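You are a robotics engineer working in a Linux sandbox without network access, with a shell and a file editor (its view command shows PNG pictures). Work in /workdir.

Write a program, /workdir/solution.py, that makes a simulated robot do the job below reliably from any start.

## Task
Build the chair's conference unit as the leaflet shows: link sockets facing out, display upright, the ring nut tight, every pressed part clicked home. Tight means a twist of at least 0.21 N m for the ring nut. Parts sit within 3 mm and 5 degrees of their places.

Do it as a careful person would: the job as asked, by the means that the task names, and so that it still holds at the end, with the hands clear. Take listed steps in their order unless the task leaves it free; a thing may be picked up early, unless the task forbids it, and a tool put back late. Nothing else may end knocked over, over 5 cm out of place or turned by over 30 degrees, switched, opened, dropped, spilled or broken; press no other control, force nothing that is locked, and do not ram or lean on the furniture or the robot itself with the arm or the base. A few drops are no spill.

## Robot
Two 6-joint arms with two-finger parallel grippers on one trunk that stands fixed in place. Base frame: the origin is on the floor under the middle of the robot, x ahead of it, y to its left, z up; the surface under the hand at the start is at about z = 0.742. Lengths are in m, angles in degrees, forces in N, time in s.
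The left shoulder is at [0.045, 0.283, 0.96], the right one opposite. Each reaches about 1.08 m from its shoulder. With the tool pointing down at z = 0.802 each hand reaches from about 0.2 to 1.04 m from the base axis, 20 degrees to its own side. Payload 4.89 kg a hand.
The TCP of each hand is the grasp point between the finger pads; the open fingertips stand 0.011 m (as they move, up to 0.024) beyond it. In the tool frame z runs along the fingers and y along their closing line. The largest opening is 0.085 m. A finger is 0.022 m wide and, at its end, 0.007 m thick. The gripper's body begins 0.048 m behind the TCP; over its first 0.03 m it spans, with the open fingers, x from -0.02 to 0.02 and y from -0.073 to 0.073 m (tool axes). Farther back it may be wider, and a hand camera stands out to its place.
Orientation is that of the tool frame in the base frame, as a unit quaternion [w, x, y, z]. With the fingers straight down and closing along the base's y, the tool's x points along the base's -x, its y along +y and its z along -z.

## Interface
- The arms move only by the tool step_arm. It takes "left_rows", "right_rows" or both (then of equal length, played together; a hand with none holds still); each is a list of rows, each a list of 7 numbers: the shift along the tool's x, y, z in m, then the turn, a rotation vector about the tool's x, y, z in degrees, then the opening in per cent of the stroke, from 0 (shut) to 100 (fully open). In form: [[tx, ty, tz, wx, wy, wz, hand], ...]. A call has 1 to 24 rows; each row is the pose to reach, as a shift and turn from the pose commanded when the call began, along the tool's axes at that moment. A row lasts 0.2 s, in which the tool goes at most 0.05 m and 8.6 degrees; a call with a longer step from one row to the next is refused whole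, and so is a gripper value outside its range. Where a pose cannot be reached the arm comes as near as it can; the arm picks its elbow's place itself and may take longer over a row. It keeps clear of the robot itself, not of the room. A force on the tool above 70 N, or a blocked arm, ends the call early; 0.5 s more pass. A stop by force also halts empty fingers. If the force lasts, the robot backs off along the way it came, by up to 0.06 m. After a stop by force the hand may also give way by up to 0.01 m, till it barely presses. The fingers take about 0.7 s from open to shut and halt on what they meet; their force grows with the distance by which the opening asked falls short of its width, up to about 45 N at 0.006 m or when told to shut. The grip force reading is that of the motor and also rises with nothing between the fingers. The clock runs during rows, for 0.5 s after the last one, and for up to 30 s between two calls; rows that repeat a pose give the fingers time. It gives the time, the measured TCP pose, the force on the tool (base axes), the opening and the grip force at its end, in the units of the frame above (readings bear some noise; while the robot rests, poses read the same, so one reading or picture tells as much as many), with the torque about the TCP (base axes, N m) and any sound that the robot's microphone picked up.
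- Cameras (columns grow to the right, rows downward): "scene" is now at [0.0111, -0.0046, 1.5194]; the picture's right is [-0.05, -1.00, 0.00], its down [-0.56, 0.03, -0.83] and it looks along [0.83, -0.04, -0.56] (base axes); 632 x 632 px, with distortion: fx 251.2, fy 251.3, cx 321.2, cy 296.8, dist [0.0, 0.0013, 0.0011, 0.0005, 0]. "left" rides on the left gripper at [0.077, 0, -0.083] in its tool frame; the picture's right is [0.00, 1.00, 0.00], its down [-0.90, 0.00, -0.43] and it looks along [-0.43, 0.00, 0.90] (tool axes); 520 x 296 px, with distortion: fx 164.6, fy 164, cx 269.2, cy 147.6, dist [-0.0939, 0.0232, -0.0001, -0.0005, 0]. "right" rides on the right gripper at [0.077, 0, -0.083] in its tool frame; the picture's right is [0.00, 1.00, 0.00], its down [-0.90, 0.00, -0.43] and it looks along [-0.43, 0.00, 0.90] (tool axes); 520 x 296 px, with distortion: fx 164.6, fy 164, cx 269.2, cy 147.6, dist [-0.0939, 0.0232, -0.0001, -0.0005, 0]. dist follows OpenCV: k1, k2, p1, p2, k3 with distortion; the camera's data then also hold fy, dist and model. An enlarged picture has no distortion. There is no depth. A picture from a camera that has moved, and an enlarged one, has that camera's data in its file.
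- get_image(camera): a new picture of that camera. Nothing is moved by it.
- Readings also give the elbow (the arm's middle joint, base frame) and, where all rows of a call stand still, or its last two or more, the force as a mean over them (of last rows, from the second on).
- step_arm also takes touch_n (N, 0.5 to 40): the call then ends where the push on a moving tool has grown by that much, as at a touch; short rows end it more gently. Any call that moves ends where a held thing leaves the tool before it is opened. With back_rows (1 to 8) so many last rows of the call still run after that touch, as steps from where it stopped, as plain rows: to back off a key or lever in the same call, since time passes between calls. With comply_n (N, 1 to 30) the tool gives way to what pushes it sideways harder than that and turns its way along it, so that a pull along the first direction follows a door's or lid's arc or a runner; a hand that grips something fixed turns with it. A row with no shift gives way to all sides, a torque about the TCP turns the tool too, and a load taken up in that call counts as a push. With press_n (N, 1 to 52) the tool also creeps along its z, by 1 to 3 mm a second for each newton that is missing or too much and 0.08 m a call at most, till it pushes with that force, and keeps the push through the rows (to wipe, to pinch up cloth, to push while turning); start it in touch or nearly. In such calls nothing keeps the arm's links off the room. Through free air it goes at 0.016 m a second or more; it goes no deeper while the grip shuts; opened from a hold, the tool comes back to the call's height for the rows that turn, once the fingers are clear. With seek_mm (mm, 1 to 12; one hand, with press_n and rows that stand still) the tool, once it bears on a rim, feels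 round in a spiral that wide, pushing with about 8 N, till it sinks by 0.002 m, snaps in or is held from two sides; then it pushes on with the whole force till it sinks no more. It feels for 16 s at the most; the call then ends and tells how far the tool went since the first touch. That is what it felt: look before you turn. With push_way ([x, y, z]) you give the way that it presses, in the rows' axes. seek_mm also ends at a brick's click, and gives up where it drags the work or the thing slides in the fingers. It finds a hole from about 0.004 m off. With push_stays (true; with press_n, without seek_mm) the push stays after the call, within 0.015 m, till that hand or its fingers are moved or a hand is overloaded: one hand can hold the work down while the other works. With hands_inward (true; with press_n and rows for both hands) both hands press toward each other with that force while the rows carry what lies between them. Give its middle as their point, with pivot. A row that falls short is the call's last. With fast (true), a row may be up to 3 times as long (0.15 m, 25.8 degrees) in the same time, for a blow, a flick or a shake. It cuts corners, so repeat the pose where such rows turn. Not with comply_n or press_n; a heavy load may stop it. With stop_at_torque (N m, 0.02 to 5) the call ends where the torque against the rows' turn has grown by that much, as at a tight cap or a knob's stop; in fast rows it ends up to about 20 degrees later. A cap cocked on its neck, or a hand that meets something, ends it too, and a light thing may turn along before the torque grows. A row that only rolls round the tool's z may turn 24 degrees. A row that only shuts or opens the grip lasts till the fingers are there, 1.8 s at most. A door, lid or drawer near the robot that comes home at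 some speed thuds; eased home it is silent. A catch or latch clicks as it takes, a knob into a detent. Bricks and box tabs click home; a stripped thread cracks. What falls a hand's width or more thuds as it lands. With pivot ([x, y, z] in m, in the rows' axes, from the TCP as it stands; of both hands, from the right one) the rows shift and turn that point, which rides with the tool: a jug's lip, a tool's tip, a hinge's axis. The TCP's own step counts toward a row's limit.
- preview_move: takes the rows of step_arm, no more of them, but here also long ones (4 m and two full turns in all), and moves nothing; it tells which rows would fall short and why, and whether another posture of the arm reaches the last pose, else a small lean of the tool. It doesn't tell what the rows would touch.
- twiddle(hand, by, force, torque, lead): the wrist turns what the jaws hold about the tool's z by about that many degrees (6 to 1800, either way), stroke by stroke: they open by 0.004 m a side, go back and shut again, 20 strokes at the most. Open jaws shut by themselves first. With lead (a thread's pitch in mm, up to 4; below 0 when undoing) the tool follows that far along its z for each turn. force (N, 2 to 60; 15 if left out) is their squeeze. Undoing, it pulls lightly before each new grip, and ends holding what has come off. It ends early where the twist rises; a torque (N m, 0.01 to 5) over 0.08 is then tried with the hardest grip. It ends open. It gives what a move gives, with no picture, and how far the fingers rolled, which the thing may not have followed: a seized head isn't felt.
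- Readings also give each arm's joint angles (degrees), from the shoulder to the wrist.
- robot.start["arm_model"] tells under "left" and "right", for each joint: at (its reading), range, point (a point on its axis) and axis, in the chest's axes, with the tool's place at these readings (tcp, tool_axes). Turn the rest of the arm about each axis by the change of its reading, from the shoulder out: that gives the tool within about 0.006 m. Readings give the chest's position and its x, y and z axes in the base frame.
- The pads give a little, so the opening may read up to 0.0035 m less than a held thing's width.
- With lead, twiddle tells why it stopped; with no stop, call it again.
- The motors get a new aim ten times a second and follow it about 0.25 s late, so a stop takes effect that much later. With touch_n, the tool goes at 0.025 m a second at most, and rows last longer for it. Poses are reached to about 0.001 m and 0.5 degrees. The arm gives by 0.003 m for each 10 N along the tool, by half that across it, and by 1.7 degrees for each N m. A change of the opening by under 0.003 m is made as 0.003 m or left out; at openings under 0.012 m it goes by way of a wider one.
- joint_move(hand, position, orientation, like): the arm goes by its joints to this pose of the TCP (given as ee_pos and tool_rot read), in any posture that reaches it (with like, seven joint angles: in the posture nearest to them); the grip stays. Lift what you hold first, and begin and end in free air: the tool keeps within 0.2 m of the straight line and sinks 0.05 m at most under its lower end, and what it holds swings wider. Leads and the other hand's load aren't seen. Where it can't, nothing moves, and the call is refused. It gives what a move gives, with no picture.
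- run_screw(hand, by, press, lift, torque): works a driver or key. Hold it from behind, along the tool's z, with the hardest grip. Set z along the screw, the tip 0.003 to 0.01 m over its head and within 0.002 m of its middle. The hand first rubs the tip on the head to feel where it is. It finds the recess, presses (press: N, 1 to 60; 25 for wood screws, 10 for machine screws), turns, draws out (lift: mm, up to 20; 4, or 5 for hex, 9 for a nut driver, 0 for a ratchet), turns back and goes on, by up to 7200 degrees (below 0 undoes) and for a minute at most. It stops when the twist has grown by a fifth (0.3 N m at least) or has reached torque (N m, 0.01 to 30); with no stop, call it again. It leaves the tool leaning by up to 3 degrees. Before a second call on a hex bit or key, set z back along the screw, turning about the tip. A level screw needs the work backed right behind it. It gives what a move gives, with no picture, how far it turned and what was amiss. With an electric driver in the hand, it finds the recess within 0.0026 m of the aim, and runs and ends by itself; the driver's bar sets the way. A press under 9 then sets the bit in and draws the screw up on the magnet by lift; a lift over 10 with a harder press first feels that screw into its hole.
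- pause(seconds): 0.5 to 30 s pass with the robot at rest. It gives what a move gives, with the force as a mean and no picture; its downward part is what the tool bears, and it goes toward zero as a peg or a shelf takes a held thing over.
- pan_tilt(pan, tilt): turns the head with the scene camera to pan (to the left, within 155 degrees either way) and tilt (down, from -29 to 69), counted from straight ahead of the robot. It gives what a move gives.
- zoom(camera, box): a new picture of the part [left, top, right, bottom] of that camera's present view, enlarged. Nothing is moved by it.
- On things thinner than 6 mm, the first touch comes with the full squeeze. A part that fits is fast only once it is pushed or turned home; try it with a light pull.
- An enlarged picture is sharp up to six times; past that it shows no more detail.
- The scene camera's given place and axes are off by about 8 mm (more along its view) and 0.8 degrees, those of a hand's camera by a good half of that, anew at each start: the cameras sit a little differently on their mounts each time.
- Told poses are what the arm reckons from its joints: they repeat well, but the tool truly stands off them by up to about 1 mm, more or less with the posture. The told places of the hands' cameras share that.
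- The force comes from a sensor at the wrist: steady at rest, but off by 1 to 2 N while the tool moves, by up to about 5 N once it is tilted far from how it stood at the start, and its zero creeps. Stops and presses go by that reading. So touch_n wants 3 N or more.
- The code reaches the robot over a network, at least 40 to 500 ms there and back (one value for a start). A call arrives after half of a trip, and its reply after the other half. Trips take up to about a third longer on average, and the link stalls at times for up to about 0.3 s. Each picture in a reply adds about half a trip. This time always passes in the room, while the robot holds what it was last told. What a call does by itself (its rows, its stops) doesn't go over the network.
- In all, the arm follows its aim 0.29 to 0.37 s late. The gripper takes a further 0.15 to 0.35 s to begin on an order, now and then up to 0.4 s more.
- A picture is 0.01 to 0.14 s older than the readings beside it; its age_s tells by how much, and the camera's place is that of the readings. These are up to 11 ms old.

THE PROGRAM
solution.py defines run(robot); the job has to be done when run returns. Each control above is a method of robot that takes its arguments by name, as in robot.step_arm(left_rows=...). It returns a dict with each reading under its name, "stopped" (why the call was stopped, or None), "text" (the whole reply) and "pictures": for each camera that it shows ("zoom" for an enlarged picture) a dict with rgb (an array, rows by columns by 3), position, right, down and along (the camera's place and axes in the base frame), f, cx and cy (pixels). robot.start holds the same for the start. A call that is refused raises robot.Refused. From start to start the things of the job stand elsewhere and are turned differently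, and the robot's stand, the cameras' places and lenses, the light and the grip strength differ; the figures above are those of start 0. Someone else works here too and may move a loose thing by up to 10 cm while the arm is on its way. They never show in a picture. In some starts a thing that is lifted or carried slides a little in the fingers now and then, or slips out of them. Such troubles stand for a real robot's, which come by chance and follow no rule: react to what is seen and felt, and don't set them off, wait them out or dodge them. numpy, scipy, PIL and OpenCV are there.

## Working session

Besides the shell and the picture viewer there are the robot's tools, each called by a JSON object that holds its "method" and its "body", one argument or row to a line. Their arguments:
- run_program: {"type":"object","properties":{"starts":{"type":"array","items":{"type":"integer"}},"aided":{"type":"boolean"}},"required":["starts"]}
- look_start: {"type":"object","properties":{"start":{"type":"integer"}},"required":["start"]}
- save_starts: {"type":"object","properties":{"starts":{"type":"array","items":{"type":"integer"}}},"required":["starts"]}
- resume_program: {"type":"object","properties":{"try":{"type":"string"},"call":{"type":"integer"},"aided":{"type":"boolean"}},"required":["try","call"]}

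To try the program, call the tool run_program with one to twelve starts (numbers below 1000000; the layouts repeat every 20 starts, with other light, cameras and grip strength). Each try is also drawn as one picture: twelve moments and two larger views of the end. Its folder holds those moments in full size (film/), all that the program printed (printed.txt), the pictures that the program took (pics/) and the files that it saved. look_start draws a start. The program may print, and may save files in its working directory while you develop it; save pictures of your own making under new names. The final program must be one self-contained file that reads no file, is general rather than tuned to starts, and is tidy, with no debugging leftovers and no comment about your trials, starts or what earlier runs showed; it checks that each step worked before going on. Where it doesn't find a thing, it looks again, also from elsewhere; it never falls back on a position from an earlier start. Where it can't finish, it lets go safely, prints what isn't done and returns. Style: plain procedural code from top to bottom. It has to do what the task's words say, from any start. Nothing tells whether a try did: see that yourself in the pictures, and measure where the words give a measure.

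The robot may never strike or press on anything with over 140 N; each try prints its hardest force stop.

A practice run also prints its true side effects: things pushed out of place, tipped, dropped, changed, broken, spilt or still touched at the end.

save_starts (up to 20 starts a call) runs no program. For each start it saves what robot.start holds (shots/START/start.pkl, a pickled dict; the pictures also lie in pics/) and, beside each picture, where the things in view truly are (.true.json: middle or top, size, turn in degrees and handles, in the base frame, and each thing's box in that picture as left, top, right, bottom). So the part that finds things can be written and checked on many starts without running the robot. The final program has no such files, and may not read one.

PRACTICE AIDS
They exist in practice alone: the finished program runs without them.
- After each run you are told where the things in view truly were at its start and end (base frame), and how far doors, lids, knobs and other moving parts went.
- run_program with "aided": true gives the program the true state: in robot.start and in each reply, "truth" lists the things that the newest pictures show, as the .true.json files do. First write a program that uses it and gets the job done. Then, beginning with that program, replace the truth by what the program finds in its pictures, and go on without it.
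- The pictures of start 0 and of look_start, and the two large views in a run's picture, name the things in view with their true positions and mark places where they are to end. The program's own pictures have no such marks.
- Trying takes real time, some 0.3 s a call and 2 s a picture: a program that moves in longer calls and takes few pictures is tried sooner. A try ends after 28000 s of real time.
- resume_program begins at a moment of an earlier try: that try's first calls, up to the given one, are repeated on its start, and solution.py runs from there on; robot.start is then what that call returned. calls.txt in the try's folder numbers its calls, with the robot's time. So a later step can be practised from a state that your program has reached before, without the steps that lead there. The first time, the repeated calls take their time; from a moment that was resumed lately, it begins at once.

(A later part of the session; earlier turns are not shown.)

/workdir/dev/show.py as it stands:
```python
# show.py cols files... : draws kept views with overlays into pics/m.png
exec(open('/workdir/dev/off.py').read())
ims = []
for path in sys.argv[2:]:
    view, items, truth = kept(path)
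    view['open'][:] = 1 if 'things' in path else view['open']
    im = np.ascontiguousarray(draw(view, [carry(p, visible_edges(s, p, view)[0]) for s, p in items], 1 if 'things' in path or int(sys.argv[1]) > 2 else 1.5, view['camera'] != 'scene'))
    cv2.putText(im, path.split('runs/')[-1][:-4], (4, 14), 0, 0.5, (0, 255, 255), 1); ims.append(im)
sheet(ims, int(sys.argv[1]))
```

```bash
cd /workdir; grep -n "display" runs/023_start34/log.txt | head -20; echo; n=$(grep -n "TAKE display" runs/023_start34/log.txt | head -1 | cut -d: -f1); sed -n "${n},$((n+45))p" runs/023_start34/log.txt | cut -c1-200
```

```text
16:  52   89.8 THINGS missing [] {'shell': (890, -31, -104), 'cover': (1015, 211, -93), 'leaflet': (1106, -180, -98), 'board': (754, 104, -109), 'gooseneck': (695, -252, 4), 'display': (812, 266, -118), 'driver': (976, -452, -89), 'grille': (832, -318, -89), 'foam': (906, -456, -89), 'red key': (720, -475, -99), 'blue key': (633, -275, -106), 'orange key': (788, -189, -89), 'yellow key': (710, -302, -90), 'green key': (883, -184, -89), 'socket 2': (929, -350, -96), 'socket 1': (833, -434, -108), 'ballast': (925, -276, -67), 'knob': (759, -367, -89), 'nut': (832, -238, -89)} [('shell', 1.0, 0.81), ('shell', 0.71, 0.81), ('cover', 1.0, 0.99), ('leaflet', 1.0, 1.0), ('board', 1.0, 0.95), ('gooseneck', 1.0, 0.89), ('display', 1.0, 0.99), ('driver', 1.0, 0.92), ('driver', 0.95, 0.43), ('grille', 1.0, 0.84), ('foam', 1.0, 1.0), ('red key', 1.0, 0.85), ('blue key', 1.0, 0.91), ('orange key', 1.0, 0.85), ('yellow key', 1.0, 0.86), ('green key', 1.0, 0.83), ('green key', 0.73, 0.4), ('green key', 0.71, 0.53), ('green key', 0.69, 0.42), ('socket 2', 1.0, 0.9), ('socket 2', 1.0, 0.91), ('socket 1', 1.0, 0.9), ('ballast', 1.0, 0.99), ('knob', 1.0, 0.98), ('nut', 1.0, 0.92)]
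37:  89  150.7 TRUTH [('shell', [0.874, -0.027, 0.768], [0.742, 0.795], -104.0), ('ballast', [0.914, -0.198, 0.753], [0.742, 0.764], 61.0), ('board', [0.755, 0.105, 0.751], [0.742, 0.76], -110.0), ('socket', [0.93, -0.35, 0.752], [0.742, 0.763], -97.0), ('socket', [0.833, -0.435, 0.752], [0.742, 0.763], -108.0), ('driver', [0.919, 0.021, 0.763], [0.748, 0.778], -31.0), ('cover', [1.015, 0.212, 0.753], [0.742, 0.764], -93.0), ('display', [0.814, 0.268, 0.749], [0.742, 0.756], -119.0), ('nut', [0.832, -0.238, 0.747], [0.742, 0.752], -141.0), ('grille', [0.832, -0.318, 0.749], [0.742, 0.756], -117.0), ('green key', [0.882, -0.184, 0.748], [0.742, 0.754], -94.0), ('yellow key', [0.71, -0.302, 0.748], [0.742, 0.754], -79.0), ('orange key', [0.788, -0.19, 0.748], [0.742, 0.754], -82.0), ('blue key', [0.633, -0.276, 0.748], [0.742, 0.754], -106.0), ('red key', [0.719, -0.474, 0.748], [0.742, 0.754], -101.0), ('knob', [0.759, -0.367, 0.75], [0.742, 0.757], -112.0)]
40: 100  160.0 THINGS missing [] {'shell': (890, -31, -104), 'cover': (1015, 211, -93), 'leaflet': (1106, -180, -98), 'board': (754, 104, -109), 'gooseneck': (695, -252, 4), 'display': (812, 266, -118), 'grille': (832, -318, -89), 'foam': (906, -456, -89), 'red key': (720, -475, -99), 'blue key': (633, -275, -106), 'orange key': (788, -189, -89), 'yellow key': (710, -302, -90), 'green key': (883, -184, -89), 'socket 2': (833, -434, -108), 'socket 1': (929, -350, -96), 'ballast': (914, -198, -118), 'knob': (759, -367, -89), 'nut': (832, -238, -89)} [('cover', 1.0, 0.99), ('leaflet', 1.0, 1.0), ('board', 1.0, 0.95), ('gooseneck', 1.0, 0.89), ('display', 1.0, 0.99), ('grille', 1.0, 0.84), ('foam', 1.0, 1.0), ('red key', 1.0, 0.84), ('blue key', 1.0, 0.9), ('orange key', 1.0, 0.85), ('yellow key', 1.0, 0.87), ('green key',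 1.0, 0.86), ('socket 2', 1.0, 0.9), ('socket 2', 1.0, 0.89), ('socket 1', 1.0, 0.89), ('ballast', 1.0, 0.81), ('knob', 1.0, 0.98), ('nut', 1.0, 0.9)]
63: 136  231.3 TRUTH [('shell', [0.874, -0.027, 0.768], [0.742, 0.795], -104.0), ('ballast', [0.865, 0.028, 0.759], [0.748, 0.77], 76.0), ('board', [0.755, 0.105, 0.751], [0.742, 0.76], -110.0), ('socket', [0.928, -0.268, 0.752], [0.742, 0.763], -94.0), ('socket', [0.833, -0.435, 0.752], [0.742, 0.763], -108.0), ('driver', [0.919, 0.021, 0.763], [0.748, 0.778], -31.0), ('cover', [1.015, 0.212, 0.753], [0.742, 0.764], -93.0), ('display', [0.814, 0.268, 0.749], [0.742, 0.756], -119.0), ('nut', [0.832, -0.238, 0.747], [0.742, 0.752], -141.0), ('grille', [0.832, -0.318, 0.749], [0.742, 0.756], -117.0), ('green key', [0.882, -0.184, 0.748], [0.742, 0.754], -94.0), ('yellow key', [0.71, -0.302, 0.748], [0.742, 0.754], -79.0), ('orange key', [0.788, -0.19, 0.748], [0.742, 0.754], -82.0), ('blue key', [0.633, -0.276, 0.748], [0.742, 0.754], -106.0), ('red key', [0.719, -0.474, 0.748], [0.742, 0.754], -101.0), ('knob', [0.759, -0.367, 0.75], [0.742, 0.757], -112.0)]
66: 148  241.7 THINGS missing [] {'shell': (890, -31, -103), 'cover': (1015, 211, -93), 'leaflet': (1106, -180, -98), 'board': (753, 104, -109), 'gooseneck': (695, -252, 4), 'display': (812, 266, -118), 'grille': (832, -318, -89), 'foam': (906, -456, -89), 'red key': (720, -475, -99), 'blue key': (633, -275, -106), 'orange key': (788, -189, -89), 'yellow key': (710, -302, -90), 'green key': (883, -184, -89), 'socket 2': (927, -268, -94), 'socket 1': (832, -434, -108), 'knob': (759, -367, -89), 'nut': (832, -238, -89)} [('cover', 1.0, 0.99), ('leaflet', 1.0, 1.0), ('board', 1.0, 0.95), ('gooseneck', 1.0, 0.89), ('display', 1.0, 0.99), ('grille', 1.0, 0.84), ('foam', 1.0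, 1.0), ('red key', 1.0, 0.84), ('blue key', 1.0, 0.91), ('orange key', 1.0, 0.85), ('yellow key', 1.0, 0.86), ('green key', 1.0, 0.83), ('green key', 0.73, 0.37), ('green key', 0.69, 0.37), ('socket 2', 1.0, 0.9), ('socket 2', 1.0, 0.98), ('socket 1', 1.0, 0.9), ('knob', 1.0, 0.96), ('nut', 1.0, 0.91)]
75: 167  288.6 TRUTH [('shell', [0.874, -0.027, 0.768], [0.742, 0.795], -104.0), ('ballast', [0.865, 0.028, 0.759], [0.748, 0.77], 76.0), ('board', [0.753, 0.106, 0.751], [0.742, 0.76], -111.0), ('socket', [0.928, -0.268, 0.752], [0.742, 0.763], -94.0), ('socket', [0.752, 0.027, 0.753], [0.742, 0.764], -147.0), ('driver', [0.919, 0.021, 0.763], [0.748, 0.778], -31.0), ('cover', [1.015, 0.212, 0.753], [0.742, 0.764], -93.0), ('display', [0.814, 0.268, 0.749], [0.742, 0.756], -119.0), ('nut', [0.832, -0.238, 0.747], [0.742, 0.752], -141.0), ('grille', [0.832, -0.318, 0.749], [0.742, 0.756], -117.0), ('green key', [0.882, -0.184, 0.748], [0.742, 0.754], -94.0), ('yellow key', [0.71, -0.302, 0.748], [0.742, 0.754], -79.0), ('orange key', [0.788, -0.19, 0.748], [0.742, 0.754], -82.0), ('blue key', [0.633, -0.276, 0.748], [0.742, 0.754], -106.0), ('red key', [0.719, -0.474, 0.748], [0.742, 0.754], -101.0), ('knob', [0.759, -0.367, 0.75], [0.742, 0.757], -112.0)]
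78: 179  299.0 THINGS missing [] {'shell': (890, -31, -103), 'cover': (1015, 211, -93), 'leaflet': (1106, -180, -98), 'board': (752, 105, -110), 'gooseneck': (695, -252, 4), 'display': (812, 266, -118), 'grille': (832, -318, -89), 'foam': (906, -456, -89), 'red key': (720, -475, -99), 'blue key': (633, -275, -106), 'orange key': (788, -189, -89), 'yellow key': (710, -302, -90), 'green key': (883, -184, -89), 'socket 2': (927, -268, -94), 'socket 1': (750, 24, -59), 'knob': (759, -367, -89), 'nut': (832, -238, -89)} [('cover', 1.0, 0.99), ('leaflet', 1.0, 1.0), ('board', 1.0, 0.95), ('gooseneck', 1.0, 0.89), ('display', 1.0, 0.99), ('grille', 1.0, 0.84), ('foam', 1.0, 1.0), ('red key', 1.0, 0.85), ('blue key', 1.0, 0.91), ('orange key', 1.0, 0.85), ('yellow key', 1.0, 0.86), ('green key', 1.0, 0.85), ('green key', 0.73, 0.34), ('socket 2', 1.0, 0.98), ('socket 1', 0.75, 0.87), ('knob', 1.0, 0.98), ('nut', 1.0, 0.93)]
139: 291  499.8 TRUTH [('shell', [0.874, -0.027, 0.768], [0.742, 0.795], -104.0), ('ballast', [0.865, 0.028, 0.759], [0.748, 0.77], 76.0), ('board', [0.874, -0.09, 0.787], [0.747, 0.826], -109.0), ('socket', [0.931, -0.074, 0.758], [0.748, 0.769], -104.0), ('socket', [0.941, -0.037, 0.758], [0.748, 0.769], -104.0), ('driver', [0.919, 0.021, 0.763], [0.748, 0.778], -31.0), ('cover', [1.015, 0.212, 0.753], [0.742, 0.764], -93.0), ('display', [0.814, 0.268, 0.749], [0.742, 0.756], -119.0), ('nut', [0.832, -0.238, 0.747], [0.742, 0.752], -141.0), ('grille', [0.832, -0.318, 0.749], [0.742, 0.756], -117.0), ('green key', [0.882, -0.184, 0.748], [0.742, 0.754], -94.0), ('yellow key', [0.71, -0.302, 0.748], [0.742, 0.754], -79.0), ('orange key', [0.788, -0.19, 0.748], [0.742, 0.754], -82.0), ('blue key', [0.633, -0.276, 0.748], [0.742, 0.754], -106.0), ('red key', [0.719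, -0.474, 0.748], [0.742, 0.754], -101.0), ('knob', [0.759, -0.367, 0.75], [0.742, 0.757], -112.0)]
141: 301  507.5 THINGS missing ['board'] {'shell': (889, -31, -103), 'cover': (1015, 211, -93), 'leaflet': (1106, -180, -98), 'gooseneck': (695, -252, 4), 'display': (812, 266, -118), 'grille': (832, -318, -89), 'foam': (906, -456, -89), 'red key': (720, -475, -99), 'blue key': (633, -275, -107), 'orange key': (788, -189, -89), 'yellow key': (710, -302, -90), 'green key': (883, -184, -89), 'knob': (759, -367, -89), 'nut': (832, -238, -90)} [('cover', 1.0, 0.99), ('leaflet', 1.0, 1.0), ('gooseneck', 1.0, 0.89), ('display', 1.0, 0.99), ('grille', 1.0, 0.83), ('foam', 1.0, 1.0), ('red key', 1.0, 0.84), ('blue key', 1.0, 0.9), ('orange key', 1.0, 0.85), ('yellow key', 1.0, 0.87), ('green key', 1.0, 0.83), ('green key', 0.73, 0.44), ('green key', 0.71, 0.5), ('green key', 0.69, 0.4), ('knob', 1.0, 0.98), ('nut', 1.0, 0.89)]
184: 372  677.6 TAKE display left 4 20 20 2.95
264: 432  759.3 TROUBLE the display does not go into its seat
265: 433  759.3 TRUTH [('shell', [0.874, -0.027, 0.768], [0.742, 0.795], -104.0), ('ballast', [0.865, 0.028, 0.759], [0.748, 0.77], 76.0), ('board', [0.864, -0.066, 0.764], [0.755, 0.773], -104.0), ('socket', [0.932, -0.074, 0.758], [0.748, 0.769], -104.0), ('socket', [0.941, -0.037, 0.758], [0.748, 0.769], -104.0), ('driver', [0.919, 0.021, 0.763], [0.748, 0.778], -31.0), ('cover', [1.015, 0.212, 0.753], [0.742, 0.764], -93.0), ('display', [0.884, -0.072, 0.779], [0.772, 0.787], -104.0), ('nut', [0.832, -0.238, 0.747], [0.742, 0.752], -141.0), ('grille', [0.832, -0.318, 0.749], [0.742, 0.756], -117.0), ('green key', [0.882, -0.184, 0.748], [0.742, 0.754], -94.0), ('yellow key', [0.71, -0.302, 0.748], [0.742, 0.754], -79.0), ('orange key', [0.788, -0.19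, 0.748], [0.742, 0.754], -82.0), ('blue key', [0.633, -0.276, 0.748], [0.742, 0.754], -106.0), ('red key', [0.719, -0.474, 0.748], [0.742, 0.754], -101.0), ('knob', [0.759, -0.367, 0.75], [0.742, 0.757], -112.0)]
276: 458  788.9 THINGS missing [] {'shell': (890, -31, -103), 'cover': (1015, 211, -93), 'leaflet': (1106, -180, -98), 'gooseneck': (695, -252, 4), 'display': (831, 271, -118), 'grille': (832, -318, -89), 'foam': (906, -456, -89), 'red key': (720, -475, -99), 'blue key': (633, -275, -106), 'orange key': (788, -189, -89), 'yellow key': (710, -302, -90), 'green key': (883, -184, -89), 'knob': (759, -367, -89), 'nut': (832, -238, -89)} [('cover', 1.0, 0.99), ('leaflet', 1.0, 1.0), ('gooseneck', 1.0, 0.91), ('display', 0.4, 0.93), ('grille', 1.0, 0.84), ('foam', 1.0, 1.0), ('red key', 1.0, 0.85), ('blue key', 1.0, 0.9), ('orange key', 1.0, 0.85), ('yellow key', 1.0, 0.87), ('green key', 1.0, 0.83), ('green key', 0.73, 0.47), ('green key', 0.71, 0.53), ('green key', 0.69, 0.48), ('knob', 1.0, 0.98), ('nut', 1.0, 0.93)]
277: 464  809.4 ROUND display [831.45 271.61 748.98] 76.00
279: 464  809.4 INSPECT display [831.45 271.61 748.98] [827.49 264.43 781.39] 89.75 0.32 [([0.814, 0.267, 0.766], 0)]
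281: 472  836.0 ROUND display [829.33 254.07 752.71] 76.00
283: 472  836.0 INSPECT display [829.33 254.07 752.71] [813.89 269.12 750.41] 179.96 0.37 [([0.814, 0.267, 0.766], 0)]
284: 479  861.2 ROUND display [788.98 280.54 753.35] 76.00
286: 479  861.2 INSPECT display [788.98 280.54 753.35] [779.83 288.28 750.42] 179.91 0.41 [([0.814, 0.267, 0.766], 0)]
288: 487  889.5 ROUND display [852.12  76.13 784.94] 76.00

 372  677.6 TAKE display left 4 20 20 2.95
 374  681.4 seen [-2.64  0.64 -0.    0.    0.   -0.37] 0.89 T[ 0.5 -0.5 -1.4] top -1.4 yaw 0
 377  688.4 shut 75.90 41.20 [-0.47  0.27 -1.15  0.06 -0.01  0.26]
 378  688.4 gripped [-1.2   0.23 -0.13  0.39  0.09  0.1 ] 0.88 slide 1.19 0.39 T[ 0.5 -0.5 -1.4] top -1.4 yaw 0
 381  693.8 in hand [ 0.26 -0.41  0.44 -0.2   0.05 -0.22] 0.88 slide 0.31 0.20 T[ 0.9 -0.1 -1.2] top -1.5 yaw 0
 382  693.8 unit [ 0.13  0.25  0.11 -0.03 -0.02  0.11] 0.78
 384  697.8   push [-0.61  0.67  9.64] [ 0.2  0.  -0.1] [ 0.61 -0.67 -0.14]
 385  699.0   push [-0.21 -0.23  6.94] [-0.1 -0.2  1.7] [ 0.39  0.03 -0.68]
 386  700.1   push [ 0.09 -0.53  5.94] [-1.3 -0.6  4.4] [ 0.16  0.4  -2.2 ]
 387  701.3   push [ 0.09 -0.33  5.64] [-0.4 -1.3  6.6] [-0.17  0.05 -3.34]
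 387  701.3 peck 0 5.64 
 387  701.3   push [ 0.09 -0.33  5.64] [-0.4 -1.3  6.6] [-0.17  0.05 -3.34]
 388  702.6   push [-0.31 -0.23  5.94] [-1.7 -0.4 -0.9] [0.31 0.23 1.2 ]
 389  703.8   push [-0.31 -0.13  5.64] [-1.  -0.1  3.7] [ 0.4   0.2  -2.06]
 390  705.0   push [-0.31 -0.23  5.54] [-1.7  0.2  6.4] [ 0.15  0.28 -3.68]
 390  705.0 peck 0.8+0.0j 5.54 
 390  705.0   push [-0.31 -0.23  5.54] [-1.7  0.2  6.4] [ 0.15  0.28 -3.68]
 391  706.5   push [-0.31  0.37  6.74] [ 0.1 -0.4 -0.7] [ 0.31 -0.37  0.3 ]
 392  707.7   push [0.19 0.17 5.54] [-0.4  0.   3.3] [-0.1  -0.28 -1.98]
 393  708.8   push [0.29 0.17 5.54] [-1.5  1.   6.4] [-0.3  -0.28 -3.86]
 393  708.8 peck -0.8+0.0j 5.54 
 393  708.8   push [0.29 0.17 5.54] [-1.5  1.   6.4] [-0.3  -0.28 -3.86]
 394  710.4   push [-0.31 -0.03  5.94] [-1.  -2.5 -1.3] [0.31 0.03 1.1 ]
 395  711.5   push [-0.11 -0.03  5.44] [-1.2 -1.1  3.2] [-0.14 -0.6  -2.12]
 396  712.7   push [-0.11 -0.03  5.44] [ 0.3 -0.9  5.1] [-0.44 -0.87 -4.04]
 396  712.7 peck 0.4+0.7j 5.44 
 396  712.7   push [-0.11 -0.03  5.44] [ 0.3 -0.9  5.1] [-0.44 -0.87 -4.04]
 397  714.2   push [-0.31  0.16  6.04] [ 0.4  0.  -0.7] [ 0.31 -0.16  0.9 ]
 398  715.4   push [-0.01 -0.04  5.44] [-0.2  0.1  3.4] [ 0.1  -0.01 -1.98]
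 399  716.5   push [-0.01 -0.04  5.44] [-1.4  0.8  6. ] [ 0.05  0.02 -3.82]
 399  716.5 peck -0.4-0.7j 5.44 
 399  716.5   push [-0.01 -0.04  5.44] [-1.4  0.8  6. ] [ 0.05  0.02 -3.82]
 400  718.1   push [-0.01  0.17  6.64] [-0.1 -0.1 -0.8] [ 0.01 -0.17  0.3 ]
 401  719.2   push [ 0.19 -0.03  5.44] [-0.2  0.1  2.8] [-0.19 -0.03 -2.02]
 402  720.4   push [ 0.19 -0.03  5.44] [-1.7  1.1  6.3] [-0.24 -0.   -4.1 ]
 402  720.4 peck -0.4+0.7j 5.44 
 402  720.4   push [ 0.19 -0.03  5.44] [-1.7  1.1  6.3] [-0.24 -0.   -4.1 ]
 403  722.0   push [-0.41  0.36  6.14] [ 0.  -0.1 -0.9] [ 0.41 -0.36  0.8 ]
 404  723.1   push [-0.31  0.26  5.44] [-0.6  0.4  3.4] [ 0.43 -0.37 -2.06]
 405  724.3   push [-0.31  0.26  5.44] [-1.5  1.1  6.2] [ 0.28 -0.27 -3.9 ]
 405  724.3 peck 0.4-0.7j 5.44 
 405  724.3   push [-0.31  0.26  5.44] [-1.5  1.1  6.2] [ 0.28 -0.27 -3.9 ]
 408  728.0 in hand [-0.03  0.1  -0.36  0.13 -0.04  0.01] 0.95 slide 0.26 0.13 T[ 0.8 -0.7 -1.9] top -2.1 yaw -0
 409  728.0 unit [ 0.05 -0.28 -0.05  0.    0.01 -0.02] 0.47
 411  732.6   push [-0.56  0.54  9.29] [-0.3 -0.7  0.5] [ 0.56 -0.54  0.21]
 412  733.8   push [ 0.44 -0.66  6.59] [-0.2 -0.2  0.4] [-0.27  0.5  -0.09]
```

```bash
cd /workdir; n=$(grep -n "dropped foam" runs/023_start39/log.txt | head -1 | cut -d: -f1); sed -n "$n,\$p" runs/023_start39/log.txt | grep -v "TRUTH\|  push" | cut -c1-220 | head -50; echo ======; n=$(grep -n "dropped grille" runs/023_start37/log.txt | head -1 | cut -d: -f1); sed -n "$n,\$p" runs/023_start37/log.txt | cut -c1-200 | head -32;  grep "TRUTH" runs/023_start37/log.txt | grep -o "('grille[^)]*)" 
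```

```text
1051 2015.5 TROUBLE dropped foam on purpose (s)
1056 2025.7 off aim [-0.91 -0.17 -2.2   0.08 -0.14 -0.2 ]
1065 2027.3 trace scene [ 0.85  0.24  0.   -0.   -0.    0.07] 0.84
1065 2027.3 THINGS missing ['foam'] {'shell': (901, 12, -88), 'leaflet': (1098, -20, -117)} [('leaflet', 0.85, 0.77)]
1068 2041.1 strays []
1068 2041.1 strays []
1068 2041.1 strays [(0.19, [1384.0, 520.0, 751.0])]
1070 2044.6 strays []
1074 2060.0 off aim [-1.05 -1.86  2.65 -0.26  0.34  0.08]
1076 2061.6 strays [(0.06, [1121.0, -669.0, 751.0])]
1081 2076.1 strays []
1084 2082.8 strays []
1089 2097.3 strays []
1094 2110.4 strays []
1101 2125.7 ROUND foam [ 948.58  -61.76 1037.33] 41.00
1101 2125.7 lies [(11, 1036, 0.85, 58), (11, 1036, 0.84, 58), (11, 1036, 0.84, 58), (11, 1036, 0.84, 57)]
1101 2125.7 INSPECT foam [ 948.58  -61.76 1037.33] [ 944.49  -62.04 1055.99] 10.87 0.85 []
1101 2125.7 TAKE foam right 122 36 25 19.52
1109 2178.0 shut 25.20 16.20 [-0.23  0.11  0.25  0.1   0.06 -0.17]
1109 2178.0 grip 25.20 16.20
1109 2178.0 TROUBLE the foam is not rightly in the fingers
1124 2192.0 trace scene [ 0.04 -0.01  0.   -0.   -0.    0.01] 0.84
1124 2192.0 THINGS missing ['foam'] {'shell': (901, 12, -88), 'leaflet': (1098, -20, -117)} [('leaflet', 0.85, 0.8)]
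1127 2205.3 strays []
1127 2205.3 strays []
1127 2205.3 strays [(0.19, [1383.0, 520.0, 751.0])]
1129 2208.8 strays []
1134 2223.9 strays [(0.07, [1120.0, -667.0, 752.0])]
1139 2238.6 strays []
1142 2245.4 strays []
1147 2259.7 strays []
1152 2272.8 strays []
1159 2287.9 ROUND foam [ 948.58  -61.79 1037.33] 41.00
1159 2287.9 lies [(9, 1035, 0.87, 62), (9, 1035, 0.86, 61), (10, 1035, 0.85, 60), (8, 1035, 0.74, 43)]
1159 2287.9 INSPECT foam [ 948.58  -61.79 1037.33] [ 944.82  -62.57 1055.15] 9.42 0.87 []
1159 2287.9 TAKE foam right 126 39 30 20.01
1167 2340.2 shut 25.60 20.00 [-0.76  0.11 -0.23 -0.25 -0.01 -0.06]
1167 2340.2 grip 25.60 20.00
1167 2340.2 TROUBLE the foam is not rightly in the fingers
1182 2354.2 trace scene [ 0.15 -0.    0.    0.    0.   -0.05] 0.82
1182 2354.2 THINGS missing ['foam'] {'shell': (901, 11, -88), 'leaflet': (1098, -20, -117)} [('leaflet', 0.85, 0.79)]
1185 2368.2 strays []
1185 2368.2 strays []
1185 2368.2 strays [(0.2, [1384.0, 520.0, 751.0])]
1187 2371.7 strays []
1192 2387.0 strays [(0.07, [1120.0, -668.0, 752.0])]
1197 2401.5 strays []
1200 2408.3 strays []
1205 2422.5 strays []
1210 2435.4 strays []
======
 519  915.8 TROUBLE dropped grille on purpose (e)
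 520  915.8 TRUTH [('shell', [0.803, 0.397, 0.768], [0.742, 0.795], -80.0), ('ballast', [0.774, 0.443, 0.759], [0.748, 0.77], -80.0), ('board', [0.81, 0.357, 0.764], [0.755, 0.773], -80.0), ('socket',
 522  922.4 off aim [ 0.21  1.04  2.5   0.14 -0.08 -0.02]
 531  923.9 trace scene [-1.34 -0.29 -0.01 -0.   -0.    0.09] 0.89
 531  923.9 THINGS missing ['grille'] {'shell': (819, 400, -79), 'leaflet': (1007, 442, -93), 'gooseneck': (631, 261, 15), 'foam': (948, 81, -90), 'red key': (724, -53, -70), 'blue key': (817, 105, -6
 533  934.2 strays [(0.76, [920.0, 405.0, 751.0]), (0.11, [823.0, 201.0, 751.0])]
 539  945.9 ROUND grille [919.66 404.73 750.72] 54.70
 539  945.9 lies [(2, 739, 0.66, 78), (2, 739, 0.66, 78), (2, 739, 0.66, 78), (2, 739, 0.66, 78)]
 539  945.9 INSPECT grille [919.66 404.73 750.72] [935.78 405.02 745.65] 1.78 0.66 [([0.936, 0.405, 0.749], 180)]
 539  945.9 TAKE grille left 1 7 5 0.13
 541  967.9 seen [ 0.58 -2.06  0.07 -0.   -0.    0.  ] 0.52 T[-0.5  2.3  0.2] top -1.5 yaw 0
 544  974.4 shut 52.90 40.90 [ 0.2  -0.25 -0.7  -0.06 -0.09  0.15]
 545  974.4 gripped [-1.11 -2.02 -0.32 -0.68 -0.49  0.01] 0.37 slide 2.03 0.68 T[-0.5  2.3  0.2] top -1.5 yaw 0
 548  978.4 in hand [ 0.74  1.48 -0.89 -1.52  0.86 -0.01] 0.48 slide 1.07 1.52 T[1.2 2.7 0. ] top 1.1 yaw 0
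 549  978.4 unit [ 1.09  0.03  0.36  0.03 -0.    0.04] 0.86
 551  981.8   push [0.35 0.05 8.67] [-0.1  0.1  0. ] [-0.35 -0.05 -0.17]
 552  982.8   push [-0.65 -0.25  4.87] [ 0.4 -0.2  0.8] [ 0.54  0.24 -0.37]
 553  983.9   push [ 0.15 -0.15  4.67] [-1.9 -0.4  8.1] [-0.07  0.21 -4.17]
 554  984.9   push [-0.05 -0.15  4.57] [-0.2 -0.2 11. ] [-0.34  0.11 -6.03]
 554  984.9 peck 0 4.57 
 554  984.9   push [-0.05 -0.15  4.57] [-0.2 -0.2 11. ] [-0.34  0.11 -6.03]
 555  986.0   push [-0.05 -0.05  4.57] [-5.  -0.6 19.1] [ -0.39  -0.04 -10.03]
 556  987.0   push [-0.35 -0.05  4.37] [-2.1  0.  25.3] [ -1.34  -0.19 -13.83]
 557  988.1   push [-0.45  0.05  4.27] [-3.1 -0.7 30.8] [ -1.77  -0.29 -17.61]
 558  989.1   push [-0.65  0.05  4.17] [-0.3 -0.2 34.3] [ -2.34  -0.46 -19.19]
 559  991.2   push [-0.15  0.15  5.47] [0.1 0.2 0. ] [ 0.15 -0.15  0.2 ]
 560  992.3   push [-0.35  0.05  4.07] [-1.2 -0.2  4.6] [ 0.39 -0.09 -2.4 ]
 561  993.3   push [-0.05  0.15  4.07] [-1.4  1.4  9.9] [-0.21 -0.24 -5.76]
 562  994.4   push [0.05 0.25 3.97] [-0.5  1.  12.5] [-0.66  0.01 -6.9 ]
 562  994.4 peck 0.8+0.0j 3.97 
 562  994.4   push [0.05 0.25 3.97] [-0.5  1.  12.5] [-0.66  0.01 -6.9 ]
 563  995.4   push [0.25 0.45 3.97] [-2.5 -3.1 19.9] [ -0.98   0.06 -10.9 ]
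('grille', [0.831, 0.181, 0.749], [0.742, 0.756], -54.0)
('grille', [0.831, 0.181, 0.749], [0.742, 0.756], -54.0)
('grille', [0.831, 0.181, 0.749], [0.742, 0.756], -54.0)
('grille', [0.831, 0.181, 0.749], [0.742, 0.756], -54.0)
('grille', [0.936, 0.405, 0.749], [0.742, 0.756], -111.0)
('grille', [0.83, 0.46, 0.791], [0.784, 0.798], -107.0)
('grille', [0.83, 0.46, 0.791], [0.784, 0.798], -107.0)
('grille', [0.83, 0.46, 0.791], [0.784, 0.798], -107.0)
('grille', [0.83, 0.46, 0.791], [0.784, 0.798], -107.0)
('grille', [0.831, 0.46, 0.791], [0.784, 0.798], -107.0)
('grille', [0.832, 0.46, 0.791], [0.784, 0.798], -107.0)
('grille', [0.833, 0.46, 0.791], [0.784, 0.798], -106.0)
```

```bash
cd /workdir; cat src/e_eye.py; cat dev/dbg.py
```

```text
# ---------------------------------------------------------------- pictures and fitting

def raw_pixels(hand, points):
    """Where points fall in a hand camera's whole, distorted picture."""
    lens = state["lens"][hand]
    seen = local(tool(hand) @ CAMERA @ state["mount"][hand], points)
    flat = seen[:, :2] / np.maximum(seen[:, 2:], 20)
    square = np.minimum((flat ** 2).sum(axis=1, keepdims=True), 4)
    return flat * (1 + lens["dist"][0] * square + lens["dist"][1] * square ** 2) * lens["f"] + [lens["cx"], lens["cy"]]


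def snap(hand, points, margin):
    """An enlarged picture from a hand's camera that takes in the points and a margin around them."""
    points = (points[:, None] + margin * np.vstack([np.eye(3), -np.eye(3)])).reshape(-1, 3)
    size = np.array(state["lens"][hand]["rgb"].shape[1::-1], float)
    pixels = np.clip(raw_pixels(hand, points), 0, size)
    half = np.clip((np.ptp(pixels, axis=0) / size).max(), 1 / 6, 1) * size / 2
    middle = np.clip((pixels.min(axis=0) + pixels.max(axis=0)) / 2, half, size - half)
    view = view_of(hand, enlarged(hand, np.r_[middle - half, middle + half]))
    for solid in gripper_solids(gap(hand)):
        if solid["shapes"][0, 0] == 0:
            hide(view, carry(view["tool"], hull_points([solid])))
    return view


def enlarged(camera, window):
    return call("zoom", camera=camera, box=[float(v) for v in window])["pictures"]["zoom"]


def view_of(camera, picture):
    """A picture with its camera's data, a mask of what is open to view, and the solids that screen other things."""
    told = shift(*(1000 * np.array(picture["position"])))
    told[:3, :3] = Rotation.from_matrix(np.c_[picture["right"], picture["down"], picture["along"]]).as_matrix()
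    return {"camera": camera, "told": told, "tool": told @ np.linalg.inv(CAMERA), "f": picture["f"],
            "centre": np.array([picture["cx"], picture["cy"]]), "rgb": picture["rgb"],
            "smooth": cv2.GaussianBlur(picture["rgb"].astype(np.float32), (0, 0), 0.7),
            "open": np.pad(np.ones(np.subtract(picture["rgb"].shape[:2], 4), np.uint8), 2), "screens": [], "edges": {}}


def eye(view):
    return view["told"] @ state["mount"][view["camera"]]


def project(view, points):
    seen = local(eye(view), points)
    return seen[..., :2] / np.maximum(seen[..., 2:], 5) * view["f"] + view["centre"]


def hide(view, points):
    """Marks the part of a picture that the convex hull of the points covers."""
    hull = cv2.convexHull(np.clip(project(view, points), -20000, 20000).astype(np.int32))
    cv2.fillConvexPoly(view["open"], hull, 0)


def pixel_values(image, pixels):
    """The image at the nearest pixels; zero outside it."""
    u, v = np.rint(pixels[..., 0]).astype(int), np.rint(pixels[..., 1]).astype(int)
    inside = (u >= 2) & (v >= 2) & (u < image.shape[1] - 2) & (v < image.shape[0] - 2)
    values = image[np.where(inside, v, 0), np.where(inside, u, 0)]
    values[~inside] = 0
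    return values


def linearise(view, pose, points, tangents):
    """Pixels and normals of edge points, and how the pixels follow the part's pose."""
    relative = np.linalg.inv(eye(view)) @ pose
    seen = carry(relative, points)
    depth = np.maximum(seen[:, 2], 5)
    lens = np.zeros((len(seen), 2, 3))
    lens[:, 0, 0] = lens[:, 1, 1] = 1
    lens[:, :, 2] = -seen[:, :2] / depth[:, None]
    lens *= view["f"] / depth[:, None, None]
    in_part = lens @ relative[:3, :3]
    follow = np.concatenate([in_part, np.radians(np.cross(points[:, None], in_part))], axis=2)
    along = np.einsum("nij,nj->ni", in_part, tangents)
    along /= np.linalg.norm(along, axis=1, keepdims=True) + 1e-9
    return seen[:, :2] / depth[:, None] * view["f"] + view["centre"], np.c_[along[:, 1], -along[:, 0]], follow


def visible_edges(solids, pose, view):
    """Points and tangents, in the solids' frame, on the edges that the picture can show."""
    camera = eye(view)[:3, 3]
    lines = edges(solids, local(pose, camera))
    lines = lines[pixel_values(view["open"], project(view, carry(pose, lines[:, :3]))) > 0]
    for screen, place in [(solids, pose)] + view["screens"]:
        lines = lines[in_sight(screen, local(place, carry(pose, lines[:, :3])), local(place, camera))]
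    return lines[:, :3], lines[:, 3:]


def edge_maps(view, blur):
    """For eight directions, how plainly an edge runs near each pixel, between 0 and 255."""
    blur = float(np.clip(round(blur), 1, 8))
    if blur not in view["edges"]:
        power, angle = np.zeros((2, *view["open"].shape), np.float32)
        for channel in range(3):
            dx, dy = (cv2.Sobel(view["smooth"][..., channel], cv2.CV_32F, *axis, scale=1 / 8) for axis in ((1, 0), (0, 1)))
            np.arctan2(dy, dx, out=angle, where=dx ** 2 + dy ** 2 > power)
            power = np.maximum(power, dx ** 2 + dy ** 2)
        plain = 255 * power / (power + 16) * view["open"]
        maps = view["edges"][blur] = np.zeros((*plain.shape, 8), np.uint8)
        for k in range(8):
            maps[..., k] = cv2.GaussianBlur(plain * cv2.pow(np.cos(angle - k * np.pi / 8), 8), (0, 0), 0.7 * blur)
    return view["edges"][blur]


def edge_scores(solids, pose, view, grid, step):
    """How well the solids' edges match those in the picture, for each shift of the grid."""
    points, tangents = visible_edges(solids, pose, view)
    if len(points) < 12:
        return np.zeros(len(grid))
    keep = np.linspace(0, len(points) - 1, min(len(points), 250)).astype(int)
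    _, normals, follow = linearise(view, pose, points[keep], tangents[keep])
    maps = edge_maps(view, 0.6 * step * np.median(np.linalg.norm(follow[:, :, :3], axis=(1, 2))) / 1.4)
    bins = np.rint(np.arctan2(normals[:, 1], normals[:, 0]) * 8 / np.pi).astype(int) % 8
    scores = []
    for shifts in np.array_split(grid, len(grid) // 500 + 1):
        pixels = np.rint(project(view, carry(pose, points[keep]) + shifts[:, None])).astype(int)
        u, v = np.clip(pixels[..., 0], 0, maps.shape[1] - 1), np.clip(pixels[..., 1], 0, maps.shape[0] - 1)
        scores.append((maps[v, u, bins] * (u == pixels[..., 0]) * (v == pixels[..., 1])).mean(axis=1))
    return np.concatenate(scores)


def best_of(entries):
    return max(entries, key=lambda entry: entry[0])


def lattice(spans, step):
    axes = [np.arange(-(span // step), span // step + 1) * step for span in spans]
    return np.stack(np.meshgrid(*axes), axis=-1).reshape(-1, 3).astype(float)


def best_shift(solids, pose, views, grid, step):
    """Of a grid of shifts, the one whose edges match best: its score and the shifted pose."""
    scores = sum(edge_scores(solids, pose, view, grid, step) for view in views)
    return scores.max(), shift(*grid[scores.argmax()]) @ pose


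def sweep(solids, pose, views, spans, step, yaws=(0,)):
    """Tries a grid of shifts, and turns about the vertical; gives the pose whose edges match best."""
    tries = [best_shift(solids, spun(solids, pose, yaw * UP), views, lattice(spans, step), step) for yaw in yaws]
    return best_of([(0, pose)] + tries)[1]


def nearest_edges(view, pixels, normals, reach):
    """Distance along each normal to the likeliest edge within reach, and that edge's contrast."""
    steps = np.arange(-reach - 1, reach + 1.01, 0.5)
    line = pixels[:, None] + steps[:, None] * normals[:, None]
    side = np.c_[-normals[:, 1], normals[:, 0]][:, None]
    colours = sum(cv2.remap(view["smooth"], (line + k * side).astype(np.float32), None, cv2.INTER_LINEAR,
                            borderMode=cv2.BORDER_REPLICATE) for k in (-1.5, 0, 1.5)) / 3
    slope = np.linalg.norm(colours[:, 2:] - colours[:, :-2], axis=2)
    before, here, after, steps = slope[:, :-2], slope[:, 1:-1], slope[:, 2:], steps[2:-2]
    merit = np.where((here >= after) & (here > before), np.sqrt(here) * np.exp(-(steps / reach) ** 2), 0)
    row, best = np.arange(len(pixels)), merit.argmax(axis=1)
    before, here, after = before[row, best], here[row, best], after[row, best]
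    distance = steps[best] + 0.25 * (before - after) / np.minimum(before - 2 * here + after, -1e-6)
    contrast = np.where(merit.max(axis=1) > 0, here, 0)
    return np.where(contrast > 3, distance, reach), np.where(contrast > 3, contrast, 0)


def edge_misfits(view, pose, points, tangents, reach):
    """For each edge point: how it follows the pose across its edge, how far off that edge is found, and its contrast."""
    pixels, normals, follow = linearise(view, pose, points, tangents)
    return np.column_stack([np.einsum("ni,nij->nj", normals, follow), *nearest_edges(view, pixels, normals, reach)])


def fit(solids, pose, views, slack, reaches=(6, 4, 3, 2, 2)):
    """Refines a pose until the solids' edges lie on those in the pictures.

    slack tells how far the pose may be expected to shift along, and turn about, the base's axes; reaches how many
    pixels far each round seeks. Gives the pose and the share of the edges that were found.
    """
    start = pose
    stiffness = np.kron(np.eye(2), pose[:3, :3]) / np.maximum(slack, 1e-3)[:, None]
    prior = stiffness.T @ stiffness
    shown = [(view, *visible_edges(solids, pose, view)) for view in views]
    shown = [entry for entry in shown if len(entry[1]) >= 12]
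    if not shown:
        return pose, 0.0
    for reach in reaches:
        table = np.vstack([edge_misfits(view, pose, points, tangents, reach) for view, points, tangents in shown])
        rows, distances, contrasts, change = table[:, :6], table[:, 6], table[:, 7], np.zeros(6)
        for _ in range(6):
            weights = 0.2 * np.minimum(1, contrasts / 15) ** 2 / (1 + ((distances - rows @ change) / (0.3 * reach)) ** 2)
            change = np.linalg.solve(rows.T @ (rows * weights[:, None]) + prior,
                                     rows.T @ (weights * distances) - prior @ between(start, pose))
        pose = pose @ twist(change)
    return pose, float(np.mean((np.abs(distances - rows @ change) < 1.2) & (contrasts > 0)))




# ---------------------------------------------------------------- debug only
import pickle, time, os
np.set_printoptions(precision=2, suppress=True, linewidth=250)
TN = {"unit shell": "shell", "steel ballast": "ballast", "main board": "board", "link socket block": "socket", "loudspeaker driver": "driver",
      "top cover": "cover", "display module": "display", "ring nut": "nut", "speaker grille": "grille", "green vote key": "green key",
      "yellow vote key": "yellow key", "orange vote key": "orange key", "blue priority key": "blue key", "red talk key": "red key", "volume knob": "knob",
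      "short gooseneck": "gooseneck", "foam windshield": "foam"}
DBG = {"calls": 0, "n": 0}
_call = call
def call(control, **arguments):
    DBG["calls"] += 1
    reply = _call(control, **arguments)
    if reply["stopped"] and "left the tool" in reply["stopped"]:
        h = state["hand"]; log("SLIP", tool(h)[:3, 3], reply["stopped"], gap(h)); print("SLIP", state["load"] and state["load"]["name"], tool(h)[:3, 3])
    return reply
def log(*a):
    with open("log.txt", "a") as f:
        f.write("%4d %6.1f " % (DBG["calls"], state["last"]["time_s"]) + " ".join("%.2f" % x if isinstance(x, float) else "%.1f%+.1fj" % (x.real, x.imag) if isinstance(x, complex) else str(x) for x in a) + "\n")
def trues(name):
    return [t for t in state["last"].get("truth", []) if TN.get(t["name"]) == kind(name)]
def true_off(name, pose):
    """true centre minus modelled centre in the part's axes, and yaw"""
    c = carry(pose, hull_points(SHAPES[kind(name)])); l = hull_points(SHAPES[kind(name)]); mid = carry(pose, (l.min(axis=0) + l.max(axis=0)) / 2)
    ts = sorted(trues(name), key=lambda t: np.linalg.norm(1000 * np.array(t["centre"]) - mid))
    if not ts: return "T-"
    t = ts[0]; d = 1000 * np.array(t["centre"]) - mid; d[2] = 1000 * t["foot_top_z"][0] - c[:, 2].min()
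    return "T%s top %.1f yaw %.0f" % (np.round(d @ pose[:3, :3], 1), 1000 * t["foot_top_z"][1] - c[:, 2].max(), 0 if name in ANY_WAY else (t["yaw"] - yaw_of(pose) + 180) % 360 - 180)
def true_seat(name, hand=None):
    if hand: return ""
    return true_off(name, seat_of(name))
def true_nut(hand):
    if "truth" not in state["last"] or not os.path.exists("/workdir/dev/NUT"): return ""
    call("zoom", camera=hand, box=[220, 120, 320, 176])
    return [(t["foot_top_z"][0], t["yaw"]) for t in trues("nut")]
def keep(view, items, tag):
    v = {k: view[k] for k in ("camera", "told", "tool", "f", "centre", "screens")}
    v["png"] = cv2.imencode(".png", view["rgb"])[1]; v["open_png"] = cv2.imencode(".png", view["open"])[1]
    pickle.dump((v, items, {k: state[k] for k in ("mount", "table", "where", "built", "load", "shoulder", "hand")}, state["last"].get("truth")), open("v_%s.pkl" % tag, "wb"))
def overlay(view, items, tag):
    DBG["n"] += 1
    keep(view, items, "%04d_%s" % (DBG["calls"], tag.replace(" ", "")))
def log_things(view):
    missing = [n for n in list(SEATS) + ["leaflet"] if n not in state["where"] and n not in state["built"]]
    log("THINGS missing", missing, {n: (int(p[0, 3]), int(p[1, 3]), int(yaw_of(p))) for n, p in state["where"].items()}, state.pop("dbg", None))
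    if missing and not state["doubted"]: print("missing", missing)
    overlay(view, [(SHAPES[kind(n)], p) for n, p in state["where"].items()], "things")
def photo():
    h = state["hand"]
    p = call("zoom", camera=h, box=[110, 20, 430, 202])["pictures"]["zoom"]
    overlay(view_of(h, p), [], "trouble")
    log("TRUTH", [(TN.get(t["name"]), t["centre"], t["foot_top_z"], t["yaw"]) for t in state["last"].get("truth", []) if t["name"] in TN])
def dump():
    pickle.dump({k: v for k, v in state.items() if k not in ("robot", "last", "overview", "lens", "first sight")}, open("state_%04d.pkl" % DBG["calls"], "wb"))
def final_report():
    print("t=%.0f calls=%d cpu=%.0f" % (state["last"]["time_s"], DBG["calls"], time.process_time()))
```

```bash
cd /workdir; export OMP_NUM_THREADS=1 OPENBLAS_NUM_THREADS=1; ls runs/023_start37 | grep -i grille | head -20; cat dev/t29.py; cat dev/off.py; python3 dev/show.py 2 runs/023_start37/v_0539_*.pkl
```

```text
v_0512_takegrille.pkl
v_0516_gripgrille.pkl
v_0533_aftergrille.pkl
v_0539_ins0grille.pkl
v_0539_ins1grille.pkl
v_0539_ins2grille.pkl
v_0539_liegrille.pkl
v_0541_takegrille.pkl
v_0545_gripgrille.pkl
v_0548_handgrille.pkl
v_0568_seatedgrille.pkl
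# offline: lie_of on the inspections whose place is near the true part.  t29.py dirs
exec(open('/workdir/dev/t27.py').read().split('def cases')[0])
import time
def inspections(dirs, near=True, most=1):
    for d in dirs:
        seen = []
        for line in open(d + '/log.txt'):
            m = re.match(r'\s*(\d+) +\S+ ROUND (.*) \[(.*)\]', line)
            if not m: continue
            name, place = m[2], np.array(m[3].split(), float)
            got = [kept(q) for q in sorted(glob.glob(d + '/v_%04d_ins?*' % int(m[1])))]
            if not got: continue
            ts = [t for g in got for t in g[2] or [] if TN.get(t['name']) == kind(name) and all(np.linalg.norm(1000 * np.array(t['centre']) - carry(seat_of(b), middle_of(SHAPES[kind(b)]))) > 5 for b in state['built'] if kind(b) == kind(name))]
            t = min(ts, key=lambda t: np.linalg.norm(1000 * np.array(t['centre']) - place), default={'centre': [0, 0, 0]})
            c = 1000 * np.array(t['centre'])
            if (np.linalg.norm((c - place)[:2]) < 25 + 0.4 * size_of(name) or not ts and name in ('foam', 'gooseneck')) == near and seen.count(name) < most:
                seen.append(name)
                if os.environ.get('ONLY', name) in name: yield d[-11:] + ':' + m[1], name, place, [g[0] for g in got], c, t.get('tilt')
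if sys.argv[0].endswith('t29.py'):
    exec(open('/workdir/dev/crop.py').read().split("\n", 2)[2])
    def log(*a): print('   ', *a)
    ims = []
    for d, name, place, views, c, tilt in inspections(sys.argv[1:], not os.environ.get('FAR'), int(os.environ.get('MOST', 1))):
        t = time.time()
        for v in views: hide_known_edges(v, name)
        pose, share = lie_of(name, place, views)
        print(d, name, 'place off', place - c, 'err', carry(pose, middle_of(SHAPES[kind(name)])) - c, 'lean', round(lean_of(pose)), tilt, 'share %.2f' % share, '%.0f s' % (time.time() - t))
        ims += [cropped(v, SHAPES[kind(name)], pose, 250, d) for v in views]
    sheet(ims, 6)
# offline helpers
import json, pickle, glob, sys
exec(''.join(open(n).read() for n in sorted(glob.glob('/workdir/src/[a-z]_*.py'))))
np.set_printoptions(precision=2, suppress=True, linewidth=200)
def loadview(path, camera):
    j = json.load(open(path.replace('.png', '.json')))
    j['rgb'] = cv2.imread(path)[:, :, ::-1].copy()
    return mkview(j, camera)
def mkview(j, camera): return view_of(camera, j)
def log(*a): pass
def draw(view, ptsets, k=2, flip=True):
    im = cv2.resize(view['rgb'], None, fx=k, fy=k, interpolation=cv2.INTER_CUBIC)
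    for pts, col in zip(ptsets, ((0, 255, 0), (255, 0, 255), (255, 255, 0), (255, 0, 0)) * 9):
        for u, v in project(view, pts):
            if abs(u) < 5000 and abs(v) < 5000: cv2.circle(im, (int((u * k + (k - 1) / 2) * 16), int((v * k + (k - 1) / 2) * 16)), 16, col, -1, cv2.LINE_AA, 4)
    return im[::-1, ::-1, ::-1] if flip else im[:, :, ::-1]
def sheet(ims, cols, path='/workdir/pics/m.png'):
    h, w = max(i.shape[0] for i in ims), max(i.shape[1] for i in ims)
    W = np.zeros((h * ((len(ims) + cols - 1) // cols), w * cols, 3), np.uint8)
    for n, i in enumerate(ims): W[h * (n // cols):h * (n // cols) + i.shape[0], w * (n % cols):w * (n % cols) + i.shape[1]] = i
    cv2.imwrite(path, W)
def survey():
    P = pickle.load(open('/workdir/runs/005_start0/pics.pkl', 'rb'))
    state.update(pickle.load(open('/workdir/runs/006_start0/state_222.pkl', 'rb')))
    return P
def levels_fit(solids, pose, views, slack, reach=(4, 3, 2, 2), give=0.7):
    """per level dz and dr"""
    import copy
    solids = copy.deepcopy(solids)
    pieces = [(p, i) for s in solids for p in (s, *s['holes']) for i in range(len(p['z']))]
    total = np.zeros(6 + 3 * len(pieces) + 3 * len(views))
    for rc in reach:
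        R, D, C = [], [], []
        for vi, v in enumerate(views):
            pts, tan = visible_edges(solids, pose, v)
            if len(pts) < 5: continue
            pix, nrm, bp, bc = linearise(v, pose, pts, tan)
            d, c = nearest_edges(v, pix, nrm, rc)
            row = np.einsum('ni,nij->nj', nrm, bp)
            ex = np.zeros((len(pts), 3 * len(pieces)))
            for k, (p, i) in enumerate(pieces):
                o = outside(p, pts)
                on = (np.abs(o) < 0.05) & (pts[:, 2] >= p['z'][0] - .01) & (pts[:, 2] <= p['z'][-1] + .01)
                w = np.interp(pts[:, 2], p['z'], np.eye(len(p['z']))[i]) * on
                n = np.c_[(outside(p, pts + [.01, 0, 0]) - o) / .01, (outside(p, pts + [0, .01, 0]) - o) / .01]
                sh = p['shapes'][i]; rnd = max(sh[2], sh[3]) < 2 * sh[4] + .01
                ex[:, 3 * k] = w * row[:, 2]
                if rnd: ex[:, 3 * k + 1] = w * (n * row[:, :2]).sum(1) / 2
                else:
                    ex[:, 3 * k + 1] = w * np.sign(pts[:, 0] - sh[0]) * row[:, 0] / 2; ex[:, 3 * k + 2] = w * np.sign(pts[:, 1] - sh[1]) * row[:, 1] / 2
            ev = np.zeros((len(pts), 3 * len(views))); ev[:, 3 * vi:3 * vi + 3] = np.einsum('ni,nij->nj', nrm, bc)[:, :3]
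            R.append(np.c_[row, ex, ev]); D.append(d); C.append(c)
        R, D, C = np.vstack(R), np.concatenate(D), np.concatenate(C)
        ch = robust_step(R, D, C, rc, total, np.r_[np.maximum(slack, 1e-4), np.full(3 * len(pieces), give), np.full(3 * len(views), 1.5)])
        for vi, v in enumerate(views): v['told'] = v['told'] @ shift(*ch[6 + 3 * len(pieces) + 3 * vi:][:3])
        total += ch; pose = pose @ twist(ch[:6])
        for k, (p, i) in enumerate(pieces):
            sh = p['shapes'][i]; rnd = max(sh[2], sh[3]) < 2 * sh[4] + .01
            dz, a, b = ch[6 + 3 * k:9 + 3 * k]; p['z'][i] += dz
            sh += [0, 0, a, a, a / 2] if rnd else [0, 0, a, b, 0]
    last = None
    for k, (p, i) in enumerate(pieces):
        if p is not last: print('\n   ', p['shapes'][0, :2], end=' ')
        last = p
        print('(%.1f: %.1f %.1f n%d)' % (p['z'][i], *p['shapes'][i, 2:4], ((np.abs(R[:, 7 + 3 * k]) + np.abs(R[:, 8 + 3 * k]) > 0) & (np.abs(D) < 1.2)).sum()), end=' ')
    print('\n    share', np.mean((np.abs(D) < 1.2) & (C > 0)), pose[:3, 3], yaw_of(pose))
    return solids, pose
def show(solids, pose, views, k=1.2, gamma=0.7):
    return [draw(dict(v, rgb=(255 * (v['rgb'] / 255.) ** gamma).astype(np.uint8)), [carry(pose, visible_edges(solids, pose, v)[0])], k, v['camera'] != 'scene') for v in views]

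def overlay(*a): pass
def kept(path):
    v, items, st, truth = pickle.load(open(path, 'rb')); state.update(st)
    v['rgb'] = cv2.imdecode(v['png'], -1); v['open'] = cv2.imdecode(v['open_png'], -1); v['smooth'] = cv2.GaussianBlur(v['rgb'].astype(np.float32), (0, 0), 0.7)
    v['edges'] = {}
    return v, items, truth
_kept = kept
def kept(path):
    v, items, truth = _kept(path)
    for solids, _ in v['screens'] + items:
        for s in solids:
            if 'bounds' not in s: h = hull_points([s]); s['bounds'] = np.array([h.min(0), h.max(0)])
    return v, items, truth
```

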